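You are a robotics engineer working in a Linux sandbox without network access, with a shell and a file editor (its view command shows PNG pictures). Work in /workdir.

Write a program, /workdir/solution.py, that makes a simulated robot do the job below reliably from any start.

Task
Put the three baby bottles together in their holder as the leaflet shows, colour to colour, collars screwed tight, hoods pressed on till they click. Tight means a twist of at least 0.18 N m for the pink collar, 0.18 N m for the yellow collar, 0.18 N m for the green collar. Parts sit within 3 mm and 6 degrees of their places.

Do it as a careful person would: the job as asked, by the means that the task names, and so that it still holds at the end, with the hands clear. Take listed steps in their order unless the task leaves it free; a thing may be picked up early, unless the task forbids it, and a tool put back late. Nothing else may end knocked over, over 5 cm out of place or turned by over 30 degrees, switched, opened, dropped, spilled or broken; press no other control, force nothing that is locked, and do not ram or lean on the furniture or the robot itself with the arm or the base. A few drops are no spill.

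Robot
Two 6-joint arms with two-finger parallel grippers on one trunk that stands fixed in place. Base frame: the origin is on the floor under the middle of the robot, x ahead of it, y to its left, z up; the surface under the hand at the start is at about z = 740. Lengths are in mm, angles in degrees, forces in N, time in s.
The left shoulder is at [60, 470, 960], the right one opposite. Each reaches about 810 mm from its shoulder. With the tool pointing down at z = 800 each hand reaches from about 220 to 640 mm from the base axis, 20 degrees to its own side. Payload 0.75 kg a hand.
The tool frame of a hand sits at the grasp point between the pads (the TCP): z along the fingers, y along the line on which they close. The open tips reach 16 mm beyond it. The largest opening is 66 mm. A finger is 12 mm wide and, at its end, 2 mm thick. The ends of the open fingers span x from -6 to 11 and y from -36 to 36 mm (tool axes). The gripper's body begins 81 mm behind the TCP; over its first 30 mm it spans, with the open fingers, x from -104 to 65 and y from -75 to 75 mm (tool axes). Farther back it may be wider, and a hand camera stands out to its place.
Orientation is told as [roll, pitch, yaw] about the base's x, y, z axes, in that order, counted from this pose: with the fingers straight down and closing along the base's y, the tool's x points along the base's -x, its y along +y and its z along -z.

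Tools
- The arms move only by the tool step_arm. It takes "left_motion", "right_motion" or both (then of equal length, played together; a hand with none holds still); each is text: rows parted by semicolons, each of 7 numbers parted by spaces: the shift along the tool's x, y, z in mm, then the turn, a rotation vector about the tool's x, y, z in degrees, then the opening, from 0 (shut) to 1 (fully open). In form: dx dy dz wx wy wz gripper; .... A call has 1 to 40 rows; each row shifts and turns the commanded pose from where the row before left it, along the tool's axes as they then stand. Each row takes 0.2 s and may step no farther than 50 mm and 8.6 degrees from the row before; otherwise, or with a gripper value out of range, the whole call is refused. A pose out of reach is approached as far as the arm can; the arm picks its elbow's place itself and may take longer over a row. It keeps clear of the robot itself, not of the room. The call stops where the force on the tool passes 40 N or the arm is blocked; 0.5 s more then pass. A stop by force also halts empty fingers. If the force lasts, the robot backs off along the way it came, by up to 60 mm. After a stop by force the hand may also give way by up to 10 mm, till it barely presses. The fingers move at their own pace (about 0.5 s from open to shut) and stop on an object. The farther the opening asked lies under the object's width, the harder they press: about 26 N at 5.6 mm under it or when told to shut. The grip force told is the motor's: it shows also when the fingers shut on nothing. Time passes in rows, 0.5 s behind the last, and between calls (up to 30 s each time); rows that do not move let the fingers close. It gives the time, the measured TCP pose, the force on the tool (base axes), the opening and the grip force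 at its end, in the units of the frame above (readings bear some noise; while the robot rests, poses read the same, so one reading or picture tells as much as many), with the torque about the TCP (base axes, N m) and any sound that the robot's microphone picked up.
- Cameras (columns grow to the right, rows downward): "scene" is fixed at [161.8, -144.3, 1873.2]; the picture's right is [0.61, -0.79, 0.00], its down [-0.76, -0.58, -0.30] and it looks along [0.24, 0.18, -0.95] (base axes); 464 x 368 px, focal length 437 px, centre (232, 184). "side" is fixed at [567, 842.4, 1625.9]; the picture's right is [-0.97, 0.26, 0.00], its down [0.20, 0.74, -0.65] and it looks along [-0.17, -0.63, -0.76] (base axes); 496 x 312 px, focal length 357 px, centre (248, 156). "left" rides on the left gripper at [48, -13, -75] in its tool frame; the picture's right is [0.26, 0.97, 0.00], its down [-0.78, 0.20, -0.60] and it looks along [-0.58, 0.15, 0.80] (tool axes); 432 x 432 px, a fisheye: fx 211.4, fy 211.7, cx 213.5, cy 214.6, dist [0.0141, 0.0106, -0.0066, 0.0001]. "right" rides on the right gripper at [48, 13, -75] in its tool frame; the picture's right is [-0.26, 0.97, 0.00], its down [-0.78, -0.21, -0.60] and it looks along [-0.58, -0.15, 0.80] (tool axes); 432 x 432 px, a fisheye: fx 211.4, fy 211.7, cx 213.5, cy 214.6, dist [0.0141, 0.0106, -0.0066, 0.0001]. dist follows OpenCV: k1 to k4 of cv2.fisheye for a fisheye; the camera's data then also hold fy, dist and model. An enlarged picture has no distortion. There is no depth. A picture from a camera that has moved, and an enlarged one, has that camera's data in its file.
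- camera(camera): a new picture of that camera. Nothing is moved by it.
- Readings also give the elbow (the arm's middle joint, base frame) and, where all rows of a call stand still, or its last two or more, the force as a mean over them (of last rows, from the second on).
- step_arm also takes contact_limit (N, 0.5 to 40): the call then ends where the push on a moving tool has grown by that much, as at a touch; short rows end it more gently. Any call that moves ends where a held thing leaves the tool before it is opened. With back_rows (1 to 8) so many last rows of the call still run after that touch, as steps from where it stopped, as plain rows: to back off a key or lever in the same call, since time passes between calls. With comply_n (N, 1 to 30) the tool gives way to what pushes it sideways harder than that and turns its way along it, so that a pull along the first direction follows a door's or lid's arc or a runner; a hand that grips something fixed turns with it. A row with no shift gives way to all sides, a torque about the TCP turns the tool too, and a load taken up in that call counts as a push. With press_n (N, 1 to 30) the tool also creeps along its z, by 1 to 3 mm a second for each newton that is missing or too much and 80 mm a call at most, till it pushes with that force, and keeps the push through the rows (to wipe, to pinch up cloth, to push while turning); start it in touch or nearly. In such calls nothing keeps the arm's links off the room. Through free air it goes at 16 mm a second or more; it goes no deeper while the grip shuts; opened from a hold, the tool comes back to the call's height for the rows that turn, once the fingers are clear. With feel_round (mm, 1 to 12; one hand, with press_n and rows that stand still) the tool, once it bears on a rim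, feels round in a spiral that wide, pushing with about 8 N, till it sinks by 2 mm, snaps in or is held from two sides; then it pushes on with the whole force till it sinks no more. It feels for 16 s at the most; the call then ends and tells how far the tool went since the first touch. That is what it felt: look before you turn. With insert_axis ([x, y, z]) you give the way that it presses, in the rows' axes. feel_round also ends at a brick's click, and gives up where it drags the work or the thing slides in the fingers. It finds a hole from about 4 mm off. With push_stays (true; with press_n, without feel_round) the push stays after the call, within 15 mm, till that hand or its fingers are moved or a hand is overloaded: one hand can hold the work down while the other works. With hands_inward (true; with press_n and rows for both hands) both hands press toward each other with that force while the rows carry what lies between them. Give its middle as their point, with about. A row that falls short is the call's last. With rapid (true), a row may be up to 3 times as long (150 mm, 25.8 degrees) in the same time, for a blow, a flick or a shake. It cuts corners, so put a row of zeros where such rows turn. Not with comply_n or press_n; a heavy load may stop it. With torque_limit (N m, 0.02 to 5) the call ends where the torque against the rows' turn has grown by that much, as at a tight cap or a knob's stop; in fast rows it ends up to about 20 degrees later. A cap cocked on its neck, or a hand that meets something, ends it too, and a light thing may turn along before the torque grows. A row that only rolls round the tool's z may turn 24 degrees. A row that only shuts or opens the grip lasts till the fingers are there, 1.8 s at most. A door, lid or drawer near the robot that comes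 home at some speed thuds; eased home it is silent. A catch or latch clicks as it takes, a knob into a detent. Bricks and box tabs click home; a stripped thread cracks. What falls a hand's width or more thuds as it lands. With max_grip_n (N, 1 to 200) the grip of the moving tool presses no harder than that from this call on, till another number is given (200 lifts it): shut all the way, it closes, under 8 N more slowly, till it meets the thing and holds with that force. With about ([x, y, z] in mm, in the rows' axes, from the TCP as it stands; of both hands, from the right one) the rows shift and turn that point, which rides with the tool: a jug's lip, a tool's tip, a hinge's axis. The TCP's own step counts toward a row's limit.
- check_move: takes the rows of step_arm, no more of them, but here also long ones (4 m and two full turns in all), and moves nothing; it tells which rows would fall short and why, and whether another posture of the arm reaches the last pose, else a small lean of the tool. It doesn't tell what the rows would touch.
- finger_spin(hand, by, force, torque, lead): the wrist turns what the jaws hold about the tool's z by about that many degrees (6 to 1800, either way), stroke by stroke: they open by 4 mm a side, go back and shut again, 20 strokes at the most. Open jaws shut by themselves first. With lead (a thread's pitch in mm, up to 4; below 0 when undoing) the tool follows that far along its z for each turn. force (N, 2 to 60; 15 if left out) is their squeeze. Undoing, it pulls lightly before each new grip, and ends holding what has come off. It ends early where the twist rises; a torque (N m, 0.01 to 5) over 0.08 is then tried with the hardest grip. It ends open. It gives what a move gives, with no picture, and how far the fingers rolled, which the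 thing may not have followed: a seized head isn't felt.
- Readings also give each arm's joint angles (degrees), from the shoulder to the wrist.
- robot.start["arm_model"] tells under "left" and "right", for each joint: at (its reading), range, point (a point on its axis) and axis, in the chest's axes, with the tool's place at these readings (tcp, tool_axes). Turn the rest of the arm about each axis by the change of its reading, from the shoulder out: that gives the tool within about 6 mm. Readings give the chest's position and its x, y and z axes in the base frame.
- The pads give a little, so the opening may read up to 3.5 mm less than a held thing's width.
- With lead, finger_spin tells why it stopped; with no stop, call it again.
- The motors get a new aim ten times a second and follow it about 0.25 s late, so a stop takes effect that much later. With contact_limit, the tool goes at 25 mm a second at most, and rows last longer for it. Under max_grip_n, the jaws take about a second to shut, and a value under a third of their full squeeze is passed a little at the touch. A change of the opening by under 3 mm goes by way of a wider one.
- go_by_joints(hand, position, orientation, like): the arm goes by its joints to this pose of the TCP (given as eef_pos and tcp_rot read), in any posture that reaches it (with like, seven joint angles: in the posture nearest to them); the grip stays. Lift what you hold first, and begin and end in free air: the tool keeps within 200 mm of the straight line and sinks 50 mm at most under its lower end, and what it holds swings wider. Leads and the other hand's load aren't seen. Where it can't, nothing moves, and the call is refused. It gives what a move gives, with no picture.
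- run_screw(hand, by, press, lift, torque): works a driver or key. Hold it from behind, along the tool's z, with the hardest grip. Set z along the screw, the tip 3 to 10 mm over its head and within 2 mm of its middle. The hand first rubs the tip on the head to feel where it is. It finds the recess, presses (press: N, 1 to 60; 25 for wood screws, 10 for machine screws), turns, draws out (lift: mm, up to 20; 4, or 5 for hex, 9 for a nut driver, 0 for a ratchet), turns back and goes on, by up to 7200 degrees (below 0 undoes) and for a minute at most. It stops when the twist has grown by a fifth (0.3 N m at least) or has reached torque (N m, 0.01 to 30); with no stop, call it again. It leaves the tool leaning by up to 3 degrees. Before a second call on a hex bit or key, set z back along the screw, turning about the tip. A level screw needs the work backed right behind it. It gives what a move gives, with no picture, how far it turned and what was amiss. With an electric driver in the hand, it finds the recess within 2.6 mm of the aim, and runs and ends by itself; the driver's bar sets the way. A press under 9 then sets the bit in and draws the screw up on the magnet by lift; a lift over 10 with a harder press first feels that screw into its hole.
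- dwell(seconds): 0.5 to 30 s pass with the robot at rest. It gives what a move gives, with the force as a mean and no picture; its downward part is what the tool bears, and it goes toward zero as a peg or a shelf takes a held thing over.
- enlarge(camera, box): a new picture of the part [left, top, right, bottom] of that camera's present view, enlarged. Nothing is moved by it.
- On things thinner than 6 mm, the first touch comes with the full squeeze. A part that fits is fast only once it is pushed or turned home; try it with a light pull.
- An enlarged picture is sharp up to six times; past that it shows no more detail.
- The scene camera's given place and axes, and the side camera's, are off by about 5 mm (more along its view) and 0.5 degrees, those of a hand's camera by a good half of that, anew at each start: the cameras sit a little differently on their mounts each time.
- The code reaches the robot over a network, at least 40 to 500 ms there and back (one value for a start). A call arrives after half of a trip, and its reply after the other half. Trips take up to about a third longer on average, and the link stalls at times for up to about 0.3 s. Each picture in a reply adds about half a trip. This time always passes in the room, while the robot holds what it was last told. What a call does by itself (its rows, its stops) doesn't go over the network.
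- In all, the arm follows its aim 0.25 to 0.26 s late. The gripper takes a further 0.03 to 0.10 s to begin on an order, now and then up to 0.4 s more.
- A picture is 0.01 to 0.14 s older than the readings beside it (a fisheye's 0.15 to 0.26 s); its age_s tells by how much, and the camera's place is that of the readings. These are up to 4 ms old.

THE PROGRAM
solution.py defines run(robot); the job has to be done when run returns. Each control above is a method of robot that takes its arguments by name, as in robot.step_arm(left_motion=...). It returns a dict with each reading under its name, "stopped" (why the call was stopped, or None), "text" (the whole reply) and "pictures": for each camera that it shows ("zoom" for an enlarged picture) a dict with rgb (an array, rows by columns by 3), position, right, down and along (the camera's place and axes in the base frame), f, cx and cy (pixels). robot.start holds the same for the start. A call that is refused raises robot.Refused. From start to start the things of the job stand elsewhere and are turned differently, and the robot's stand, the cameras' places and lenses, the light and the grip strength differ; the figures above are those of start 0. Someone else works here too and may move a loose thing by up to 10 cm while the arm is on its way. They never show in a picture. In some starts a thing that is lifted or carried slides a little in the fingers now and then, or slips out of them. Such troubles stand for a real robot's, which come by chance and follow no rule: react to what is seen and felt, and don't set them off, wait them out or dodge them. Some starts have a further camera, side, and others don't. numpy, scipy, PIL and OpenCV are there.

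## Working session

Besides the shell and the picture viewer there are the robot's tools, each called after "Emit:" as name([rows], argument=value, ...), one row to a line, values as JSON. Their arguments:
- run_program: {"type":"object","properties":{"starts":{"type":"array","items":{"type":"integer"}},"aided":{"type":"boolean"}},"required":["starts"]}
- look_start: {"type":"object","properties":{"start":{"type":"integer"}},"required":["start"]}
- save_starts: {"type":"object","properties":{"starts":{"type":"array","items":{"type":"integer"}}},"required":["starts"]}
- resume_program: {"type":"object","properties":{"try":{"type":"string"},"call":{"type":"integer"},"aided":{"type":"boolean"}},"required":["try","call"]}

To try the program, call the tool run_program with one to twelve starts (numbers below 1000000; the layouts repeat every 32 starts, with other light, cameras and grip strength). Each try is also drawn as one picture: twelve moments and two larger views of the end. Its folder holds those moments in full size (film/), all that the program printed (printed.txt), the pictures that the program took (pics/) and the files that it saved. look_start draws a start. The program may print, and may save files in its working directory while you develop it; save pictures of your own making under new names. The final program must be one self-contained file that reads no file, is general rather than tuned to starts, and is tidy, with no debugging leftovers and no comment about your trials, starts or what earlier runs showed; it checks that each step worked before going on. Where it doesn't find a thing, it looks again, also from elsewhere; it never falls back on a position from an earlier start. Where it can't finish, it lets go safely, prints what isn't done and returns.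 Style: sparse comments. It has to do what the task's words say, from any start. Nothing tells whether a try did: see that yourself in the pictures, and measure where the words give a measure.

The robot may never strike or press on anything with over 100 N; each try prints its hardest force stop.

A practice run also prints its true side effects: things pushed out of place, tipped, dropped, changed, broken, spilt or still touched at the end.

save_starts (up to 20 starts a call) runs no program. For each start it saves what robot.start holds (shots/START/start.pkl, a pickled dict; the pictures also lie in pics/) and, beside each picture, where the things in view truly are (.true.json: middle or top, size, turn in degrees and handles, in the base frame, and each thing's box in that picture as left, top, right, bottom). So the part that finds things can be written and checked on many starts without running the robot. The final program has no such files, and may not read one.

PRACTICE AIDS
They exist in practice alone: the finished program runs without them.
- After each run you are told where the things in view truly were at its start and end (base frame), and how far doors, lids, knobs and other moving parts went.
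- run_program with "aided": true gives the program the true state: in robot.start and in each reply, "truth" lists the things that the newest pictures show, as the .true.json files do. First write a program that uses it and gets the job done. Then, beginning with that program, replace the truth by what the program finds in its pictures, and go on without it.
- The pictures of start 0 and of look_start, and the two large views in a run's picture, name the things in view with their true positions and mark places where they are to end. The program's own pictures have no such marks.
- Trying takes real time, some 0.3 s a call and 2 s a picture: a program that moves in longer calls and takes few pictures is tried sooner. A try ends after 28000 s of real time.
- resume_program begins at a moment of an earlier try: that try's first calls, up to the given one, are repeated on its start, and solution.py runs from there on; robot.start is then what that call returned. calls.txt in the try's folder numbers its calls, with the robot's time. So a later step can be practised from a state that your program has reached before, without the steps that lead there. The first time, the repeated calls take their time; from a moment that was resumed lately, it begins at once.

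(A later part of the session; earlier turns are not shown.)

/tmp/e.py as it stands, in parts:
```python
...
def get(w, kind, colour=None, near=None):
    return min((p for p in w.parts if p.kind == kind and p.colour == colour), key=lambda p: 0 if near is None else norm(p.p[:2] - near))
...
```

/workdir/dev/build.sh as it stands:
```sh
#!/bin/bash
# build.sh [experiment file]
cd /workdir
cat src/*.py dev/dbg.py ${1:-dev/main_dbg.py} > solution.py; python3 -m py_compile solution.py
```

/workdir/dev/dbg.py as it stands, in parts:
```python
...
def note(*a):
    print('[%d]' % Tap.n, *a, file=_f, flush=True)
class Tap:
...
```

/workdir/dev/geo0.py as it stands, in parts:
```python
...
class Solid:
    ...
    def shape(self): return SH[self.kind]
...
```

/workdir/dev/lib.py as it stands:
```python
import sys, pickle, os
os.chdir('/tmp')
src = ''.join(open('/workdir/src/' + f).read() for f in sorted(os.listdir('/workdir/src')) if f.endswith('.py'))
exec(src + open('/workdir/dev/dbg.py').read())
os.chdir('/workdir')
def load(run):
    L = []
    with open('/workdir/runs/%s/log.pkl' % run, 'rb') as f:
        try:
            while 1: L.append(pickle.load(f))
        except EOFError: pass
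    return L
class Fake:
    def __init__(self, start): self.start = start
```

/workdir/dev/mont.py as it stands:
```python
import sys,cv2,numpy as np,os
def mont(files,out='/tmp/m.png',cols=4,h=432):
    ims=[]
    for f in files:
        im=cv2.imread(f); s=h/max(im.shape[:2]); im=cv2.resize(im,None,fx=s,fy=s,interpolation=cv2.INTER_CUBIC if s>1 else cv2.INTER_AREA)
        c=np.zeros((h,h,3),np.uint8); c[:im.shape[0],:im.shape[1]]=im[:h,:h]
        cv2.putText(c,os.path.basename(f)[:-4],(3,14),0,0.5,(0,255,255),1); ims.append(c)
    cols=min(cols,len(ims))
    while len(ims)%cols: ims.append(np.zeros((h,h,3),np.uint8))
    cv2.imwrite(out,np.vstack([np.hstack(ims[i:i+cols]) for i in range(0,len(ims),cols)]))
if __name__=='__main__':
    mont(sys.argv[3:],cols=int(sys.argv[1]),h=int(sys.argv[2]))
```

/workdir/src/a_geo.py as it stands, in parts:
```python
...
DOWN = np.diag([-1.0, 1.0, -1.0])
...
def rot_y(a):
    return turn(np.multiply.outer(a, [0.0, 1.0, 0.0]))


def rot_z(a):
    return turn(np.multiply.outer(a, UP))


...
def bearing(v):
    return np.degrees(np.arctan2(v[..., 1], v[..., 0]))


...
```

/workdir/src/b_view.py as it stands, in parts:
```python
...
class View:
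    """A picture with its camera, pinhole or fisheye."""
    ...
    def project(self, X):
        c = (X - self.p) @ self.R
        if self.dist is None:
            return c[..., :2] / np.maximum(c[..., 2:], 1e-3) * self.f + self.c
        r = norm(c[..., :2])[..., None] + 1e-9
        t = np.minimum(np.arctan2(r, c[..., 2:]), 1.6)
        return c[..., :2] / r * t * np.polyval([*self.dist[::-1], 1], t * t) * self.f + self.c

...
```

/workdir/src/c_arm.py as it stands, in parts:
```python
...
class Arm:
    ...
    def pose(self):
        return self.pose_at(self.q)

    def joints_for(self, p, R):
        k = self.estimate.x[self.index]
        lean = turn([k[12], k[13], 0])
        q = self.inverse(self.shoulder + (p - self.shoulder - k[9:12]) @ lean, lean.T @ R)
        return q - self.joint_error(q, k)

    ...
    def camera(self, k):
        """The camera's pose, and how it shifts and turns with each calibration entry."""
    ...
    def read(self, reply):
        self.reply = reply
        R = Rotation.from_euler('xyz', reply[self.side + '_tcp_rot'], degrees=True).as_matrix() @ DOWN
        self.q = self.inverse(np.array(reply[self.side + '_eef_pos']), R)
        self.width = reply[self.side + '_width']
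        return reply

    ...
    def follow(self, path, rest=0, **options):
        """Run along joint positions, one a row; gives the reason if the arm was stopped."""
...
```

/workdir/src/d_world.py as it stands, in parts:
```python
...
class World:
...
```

```bash
cd /workdir/runs/019_start3 && awk -F'[][]' '$2>339' trace.txt | grep -v '>> step_arm stopped' | cut -c1-300 | sed "s/'bottle holder', //; s/yellow //g; s/\.0,/,/g; s/\.0\]/]/g; s/ q \[.*//"; python3 ../../dev/mont.py 3 520 pics/*zoom.png v*.jpg
```

```text
[341] [([519, 300, 759], -90, 0), ('bottle', [519, 301, 804], -27, 0), ('collar', [519, 301, 857], -88, 0), ('hood', [520, 300, 947], 23, 8)]
[341] [519, 301, 857]
[342] inhand 0.53 138 moved [-1.5 -0.6  0. ] tilt [ 1.8 -2.9 -0. ] mid [519.7 300.4 946.2] [([519, 300, 759], -90, 0), ('bottle', [519, 301, 804], -27, 0), ('teat', [519, 301, 883], 177, 0), ('collar', [519, 301, 857], -88, 0), ('
[345] settled 3 [ 0.4 -0.1 -0.1] [-0.   0.1 -0.2]
[347] settled 1 [ 0.3 -0.4  0.4] [-0.1  0.  -0.3]
[348] [([519, 300, 759], -90, 0), ('bottle', [519, 301, 804], -27, 0), ('collar', [519, 301, 857], -88, 0), ('hood', [519, 300, 902], 22, 1)]
[349] on tcp [522.  299.5 886.2] F [1.4, -0.5, 2.1] T [0.04, 0.21, -0.02] w 50.3 31.4
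[350] [([519, 300, 759], -90, 0), ('bottle', [519, 301, 804], -27, 0), ('collar', [519, 301, 857], -88, 0), ('hood', [519, 301, 889], 23, 1)]
[351]   >> step_arm heard: snap
[351] e [ 0.  9. -3.  0. 46.  0.] [5.76, -2.35, 10.68]
[351] F 4 tcp [521.9 299.5 884.5] F [5.6, -2.5, 11.1] T [0.07, 0.33, 0.02] w 50.3 31.5
[352] [([519, 300, 759], -90, 0), ('bottle', [519, 301, 804], -27, 0), ('collar', [519, 301, 857], -88, 0), ('hood', [518, 301, 887], 23, 1)]
[353] e [  4.  53.  53. -11.  11.   9.] [6.79, -2.61, 14.8]
[353] F 8 tcp [521.9 299.5 884.3] F [7.1, -2.6, 13.9] T [-0.11, 0.33, -0.03] w 50.3 31.6
[354] [([519, 300, 759], -90, 0), ('bottle', [519, 301, 804], -27, 0), ('collar', [519, 301, 857], -88, 0), ('hood', [518, 301, 887], 23, 1)]
[355] e [ -1. 108.  60.   0.  35.  -1.] [2.71, -1.21, 16.78]
[355] F 12 tcp [521.6 299.7 884.1] F [0.6, -0.9, 16.5] T [-0.2, 0.02, 0.04] w 50.3 30.7
[356] [([519, 300, 759], -90, 0), ('bottle', [519, 301, 804], -27, 0), ('collar', [518, 301, 857], -88, 0), ('hood', [518, 301, 887], 23, 1)]
[357] e [  1. 129. 122. -11.   6.   6.] [5.09, -1.7, 21.54]
[357] F 16 tcp [521.7 299.9 883.8] F [4.1, -2.1, 22.1] T [0.07, 0.3, 0.02] w 50.3 31.0
[358] [([519, 300, 759], -90, 0), ('bottle', [519, 301, 804], -26, 0), ('collar', [518, 301, 857], -87, 0), ('hood', [518, 301, 887], 23, 0)]
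[359] e [  8. 183. 127. -21.  41.  -3.] [3.56, -1.25, 25.23]
[359] F 20 tcp [521.7 299.9 883.4] F [3.3, -0.7, 26.6] T [0, -0.05, 0.02] w 50.3 30.8
[360] [([519, 300, 759], -90, 0), ('bottle', [518, 301, 804], -26, 0), ('collar', [518, 301, 857], -87, 0), ('hood', [518, 301, 887], 23, 0)]
[361] e [  7. 216. 172. -21.  19. -14.] [7.71, -3.35, 29.31]
[361] F 24 tcp [521.5 300.1 883. ] F [7.3, -2.6, 29.3] T [0.06, 0.26, -0.02] w 50.3 30.7
[362] [([519, 300, 759], -90, 0), ('bottle', [518, 301, 804], -26, 0), ('collar', [518, 301, 857], -87, 0), ('hood', [518, 301, 887], 23, 0)]
[363] e [ 11. 265. 145. -23.  81. -10.] [10.62, -4.14, 30.74]
[363] F 28 tcp [520.5 300.2 880.5] F [9.6, -4.1, 31.7] T [0.03, 0.33, -0.04] w 50.2 30.5
[364] [([519, 300, 759], -90, 0), ('bottle', [518, 301, 804], -26, 0), ('collar', [518, 301, 857], -87, 0), ('hood', [518, 301, 887], 24, 0)]
[365] e [  8.  -8. -46. -10.  32.  -7.] [-0.06, -0.34, 6.51]
[366] [([519, 300, 759], -90, 0), ('bottle', [518, 301, 804], -26, 0), ('teat', [517, 301, 883], 177, 0), ('collar', [518, 301, 858], -87, 0), ('hood', [517, 301, 887], 24, 0)]
[367] [('yellow-banded feeding bottle', [752, 856]), ('collar', [845, 870]), ('hood', [862, 912])]
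```

```bash
cd /workdir && cat > /tmp/a.py <<'E'
exec(open('/workdir/dev/lib.py').read())
import json,glob
allp={}
for st in list(range(16))+list(range(32,48)):
    s=pickle.load(open('shots/%d/start.pkl'%st,'rb')); v=View(s['pictures']['scene'])
    T={}
    for f in glob.glob('shots/%d/**/*.true.json'%st,recursive=True):
        j=json.load(open(f)); j=j if isinstance(j,list) else j.get('things',j)
        for t in j: T[(t['name'],tuple(t['centre']))]=t
    for t in T.values(): allp.setdefault(t['name'].split()[-1],[]).append(t['centre']+t['size']+[t['yaw']])
    C=np.array([[x,y,740] for x in (250,720) for y in (-400,820)],float)
    if st<16 or st%4==0: print(st,v.p,v.f[0],v.rgb.shape[:2],np.round(v.project(C)).astype(int).ravel(),len(T),'side' in s['pictures'], s['left_eef_pos'], s['right_eef_pos'])
for k,a in allp.items():
    a=np.array(a); print(k,len(a),a.min(0),a.max(0))
E
python3 /tmp/a.py; python3 - <<'E'
import pickle
L=pickle.load(open('/workdir/runs/005_start0/log.pkl','rb'))
for n,k,r in L:
    if n=='enlarge': print(k, r['pictures']['zoom']['rgb'].shape, r['pictures']['zoom']['f'])
E
```

```text
0 [ 161.8 -144.3 1873.2] 436.8 (368, 464) [338 358 -11  85 435 209  99 -19] 16 True [298.7, 189.7, 1084.6] [272.3, -96.1, 1073.6]
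1 [ 185.1  145.2 1856.1] 397.0 (368, 464) [430 255  -3 204 434  95  31  51] 16 True [388.1, 151.8, 954.0] [319.7, -150.2, 1016.4]
2 [ 517.6  207.4 1933.6] 321.5 (368, 464) [127  90 414 241  62 195 358 361] 16 True [329.0, 126.3, 984.7] [362.7, -205.0, 993.9]
3 [ 124.7  349.8 1846.9] 380.6 (368, 464) [468 200  59 285 416  66  47 134] 16 True [387.9, 310.9, 1049.8] [350.3, -37.2, 990.1]
4 [ 270.2  282.1 1898.1] 464.0 (368, 464) [502 229  13 321 452  57  -4 136] 16 True [325.9, 136.1, 1059.8] [333.6, -112.6, 992.5]
5 [ 164.6  391.2 1833.9] 434.7 (368, 464) [357  70  90 478 222  -3 -66 351] 16 True [329.6, 125.6, 1022.0] [336.8, -105.2, 1012.6]
6 [ 489.2  212.4 2241. ] 388.0 (368, 464) [283  57 305 374 165  64 179 381] 16 True [326.3, 134.2, 992.4] [376.9, -177.0, 989.2]
7 [ 254.1  176.5 1882.5] 413.3 (368, 464) [427 189   1 335 365  41 -37 169] 16 True [369.8, 194.1, 1017.3] [327.4, -131.2, 1035.4]
8 [ 456.2  217.9 1871.1] 278.7 (368, 464) [238  81 330 375 133 108 207 414] 16 True [332.4, 120.3, 1042.3] [373.1, -186.7, 992.6]
9 [ 217.7  218.3 1874.5] 412.8 (368, 464) [439 195   8 333 377  50 -24 166] 16 True [355.8, 218.7, 1056.0] [331.5, -119.7, 998.1]
10 [ 258.9  174.3 1830.3] 444.0 (368, 464) [461 341 -14 175 507 156  58  11] 16 True [357.2, 216.9, 1066.3] [340.8, -88.8, 973.8]
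11 [ -84.6  193.5 2189.6] 505.5 (368, 464) [407 211  -6 283 366  77  -9 136] 16 True [347.3, 59.8, 1003.5] [388.5, -248.0, 976.7]
12 [   5.   519.2 2173. ] 505.5 (368, 464) [389 113  84 391 286  25 -14 261] 16 True [371.4, 189.2, 1028.8] [341.1, -88.3, 1011.2]
13 [ 168.7  182.2 1880.2] 462.4 (368, 464) [455 205 -37 299 405  36 -49 116] 16 True [323.0, 142.6, 1003.6] [317.5, -153.5, 1032.2]
14 [  -1.1  402.7 2167.2] 505.5 (368, 464) [375 135  45 410 275  40 -45 271] 16 True [360.1, 211.0, 1035.5] [329.3, -126.7, 1043.5]
15 [ 215.3  215.7 1842.7] 416.6 (368, 464) [355 106  57 492 226  18 -80 356] 16 True [281.9, 61.7, 1056.0] [371.2, -191.4, 1032.4]
32 [ 182.7  -96.5 1890.6] 418.2 (368, 464) [343 335 -12  99 425 188  86 -13] 16 True [306.0, 177.1, 1078.8] [385.8, -157.9, 955.1]
36 [ 258.5  376.8 1883.5] 447.0 (368, 464) [449 124  85 442 331  12 -23 281] 16 True [410.9, 237.6, 1019.1] [329.2, -124.9, 1043.7]
40 [ 715.3   37.  1816.9] 436.7 (368, 464) [ 21 176 460  67  48 365 535 228] 16 True [276.0, 85.9, 1070.9] [374.6, -182.6, 985.3]
44 [ 546.1  256.6 1897.8] 388.0 (368, 464) [ 50 121 437 209  -2 270 415 373] 16 True [350.7, 226.4, 1071.1] [278.5, -74.4, 1058.6]
holder 32 [ 290.   43.  759.  270.   96.   38. -118.] [569. 300. 759. 270.  96.  38. 171.]
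bottle 96 [ 255.   21.  792.   54.   54.  104. -172.] [662. 762. 792.  54.  54. 104. 176.]
tube 96 [ 283.  142.  753.   39.   39.   68. -170.] [719. 649. 785.  39.  39.  68. 178.]
teat 96 [ 284. -267.  759.   39.   39.   38. -179.] [635. 263. 759.  39.  39.  38. 165.]
collar 96 [ 289. -353.  752.   54.   54.   25. -175.] [644. 303. 752.  54.  54.  25. 176.]
hood 96 [ 267. -356.  764.   53.   53.   49. -165.] [706. 233. 764.  53.  53.  49. 175.]
```

```bash
cd /workdir && ls shots/0 shots/0/pics; python3 dev/mont.py 4 464 $(for s in 0 1 2 3 4 5 6 7 8 9 10 11; do ls shots/$s/pics/*scene.png; done)
```

```text
shots/0:
pics
start.pkl

shots/0/pics:
000_left.json
000_left.png
000_left.true.json
000_right.json
000_right.png
000_right.true.json
000_scene.json
000_scene.png
000_scene.true.json
000_side.json
000_side.png
000_side.true.json
```

View /tmp/m.png

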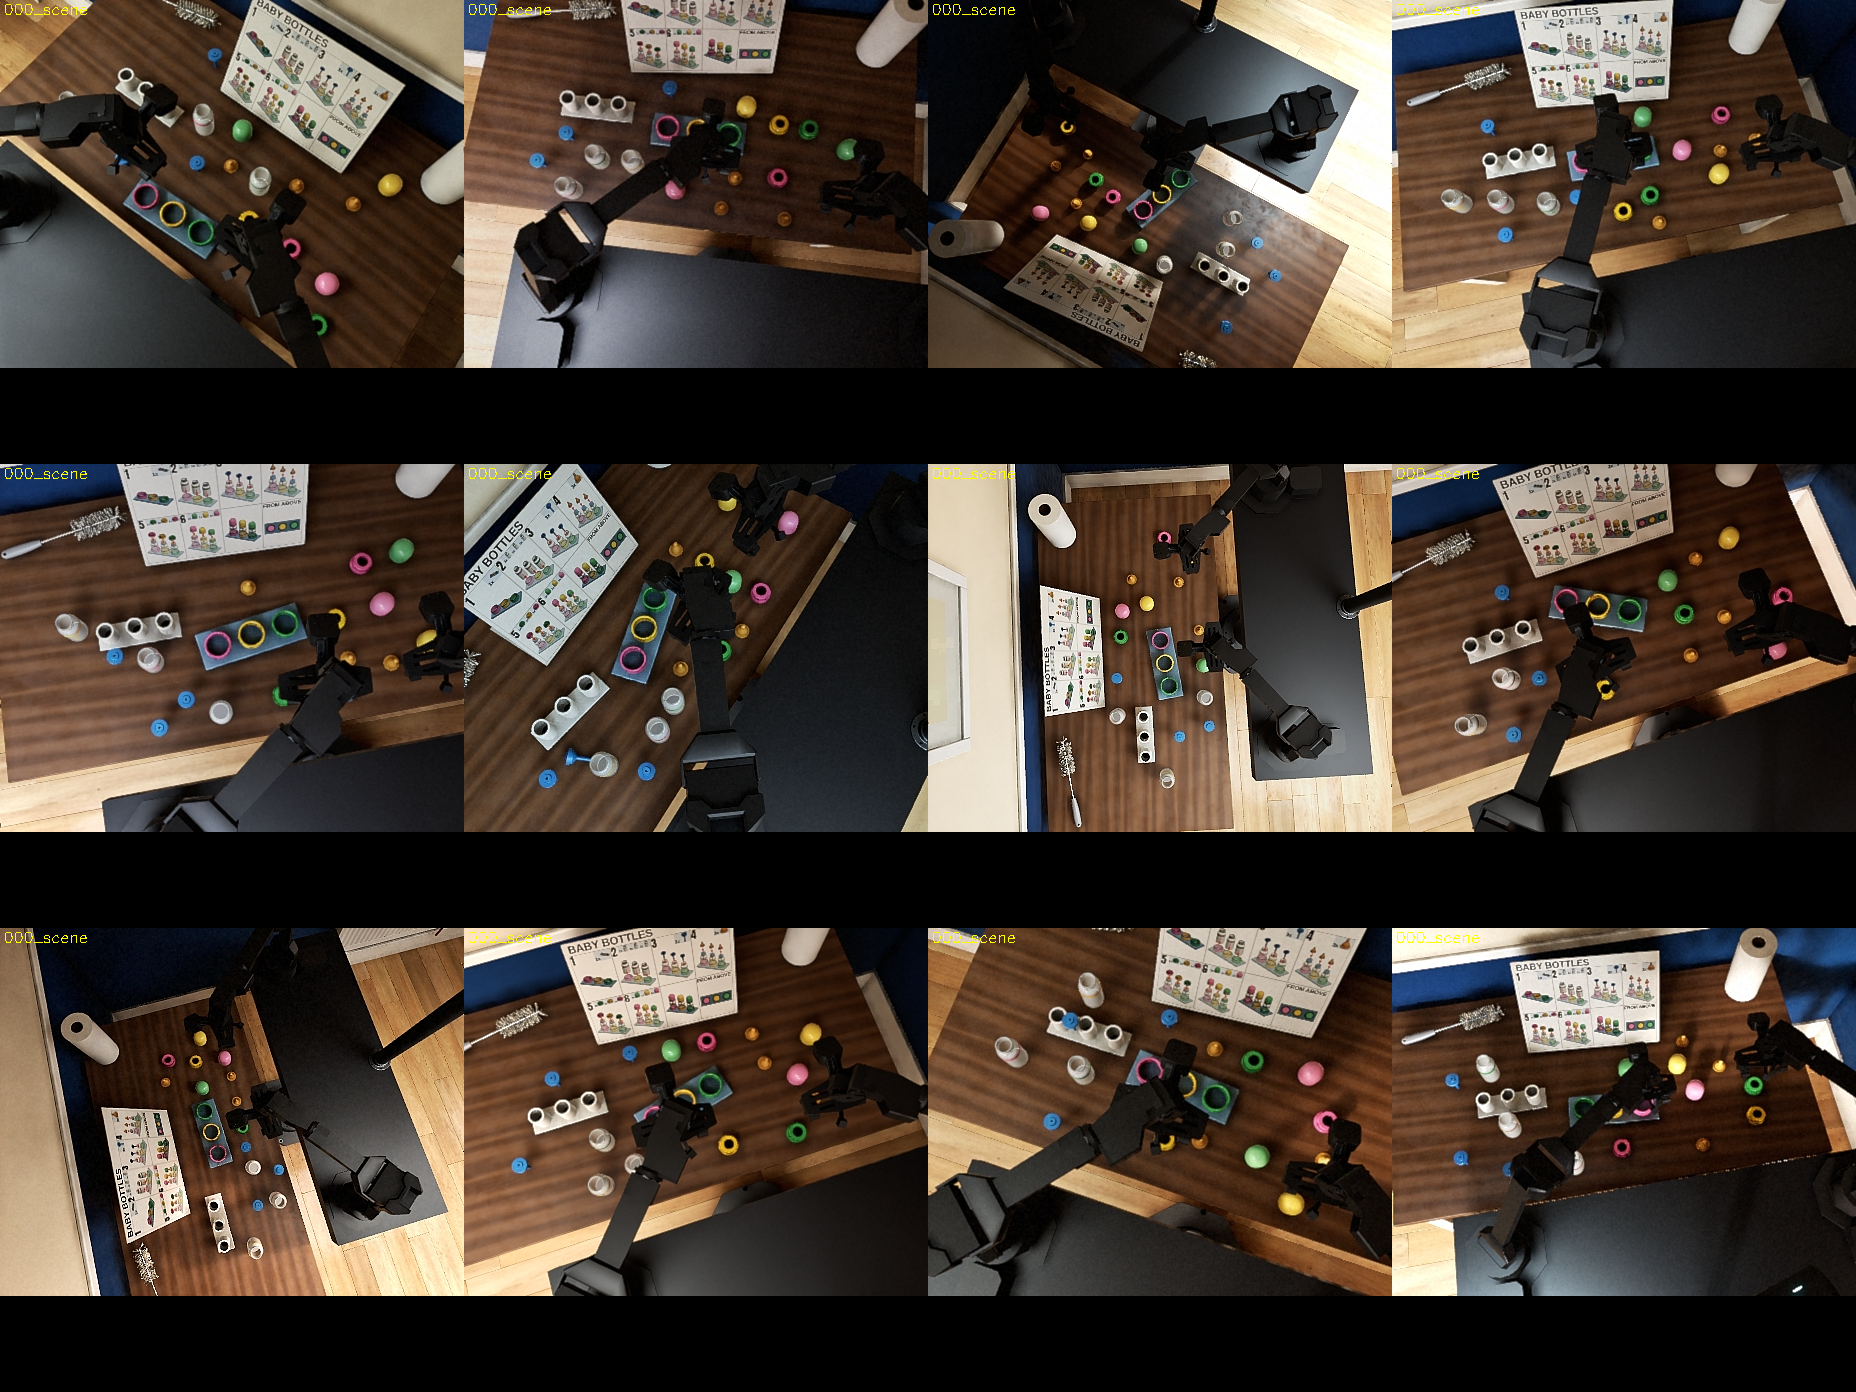

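```bash
cd /workdir && cat > dev/exp4.py <<'E'
def swing(arm, q):
    n = int(max(np.abs(q - arm.q) / [4, 4, 4, 6, 6, 7])) + 2
    return arm.follow([arm.q + (q - arm.q) * x for x in np.arange(1, n + 1) / n], rest=1)
def tool(arm, p, tilt=0, yaw=0):
    return rot_z(bearing(p - arm.shoulder)) @ rot_y(-tilt) @ rot_z(yaw) @ DOWN
def run(robot):
    robot = Tap(robot); w = World(robot)
    parks = [np.array([85, -45, 135, 0, 85, 0.]), np.array([-15, -45, 135, 0, 85, 0.])]
    for arm, q in zip(w.arms, parks): swing(arm, q); note(arm.pose()[0])
    h, wd = robot.camera(camera='scene')['pictures']['scene']['rgb'].shape[:2]
    for i in range(3):
        for j in range(3):
            robot.enlarge(camera='scene', box=[wd * j // 3, h * i // 3, wd * (j + 1) // 3, h * (i + 1) // 3])
    for arm, q, poses in zip(w.arms, parks, ((([380, 500, 960], 0, 0), ([440, 380, 950], 10, -70), ([400, 200, 950], 0, 0), ([380, 60, 950], 15, 70)),
                                    (([380, -200, 960], 0, 0), ([420, -150, 950], 10, -70), ([360, -20, 950], 15, 60)))):
        for p, tilt, yaw in poses:
            p = np.array(p, float); swing(arm, arm.joints_for(p, tool(arm, p, tilt, yaw))); robot.camera(camera=arm.side)
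        swing(arm, q)
E
bash dev/build.sh dev/exp4.py
```

```text
(no output)
```

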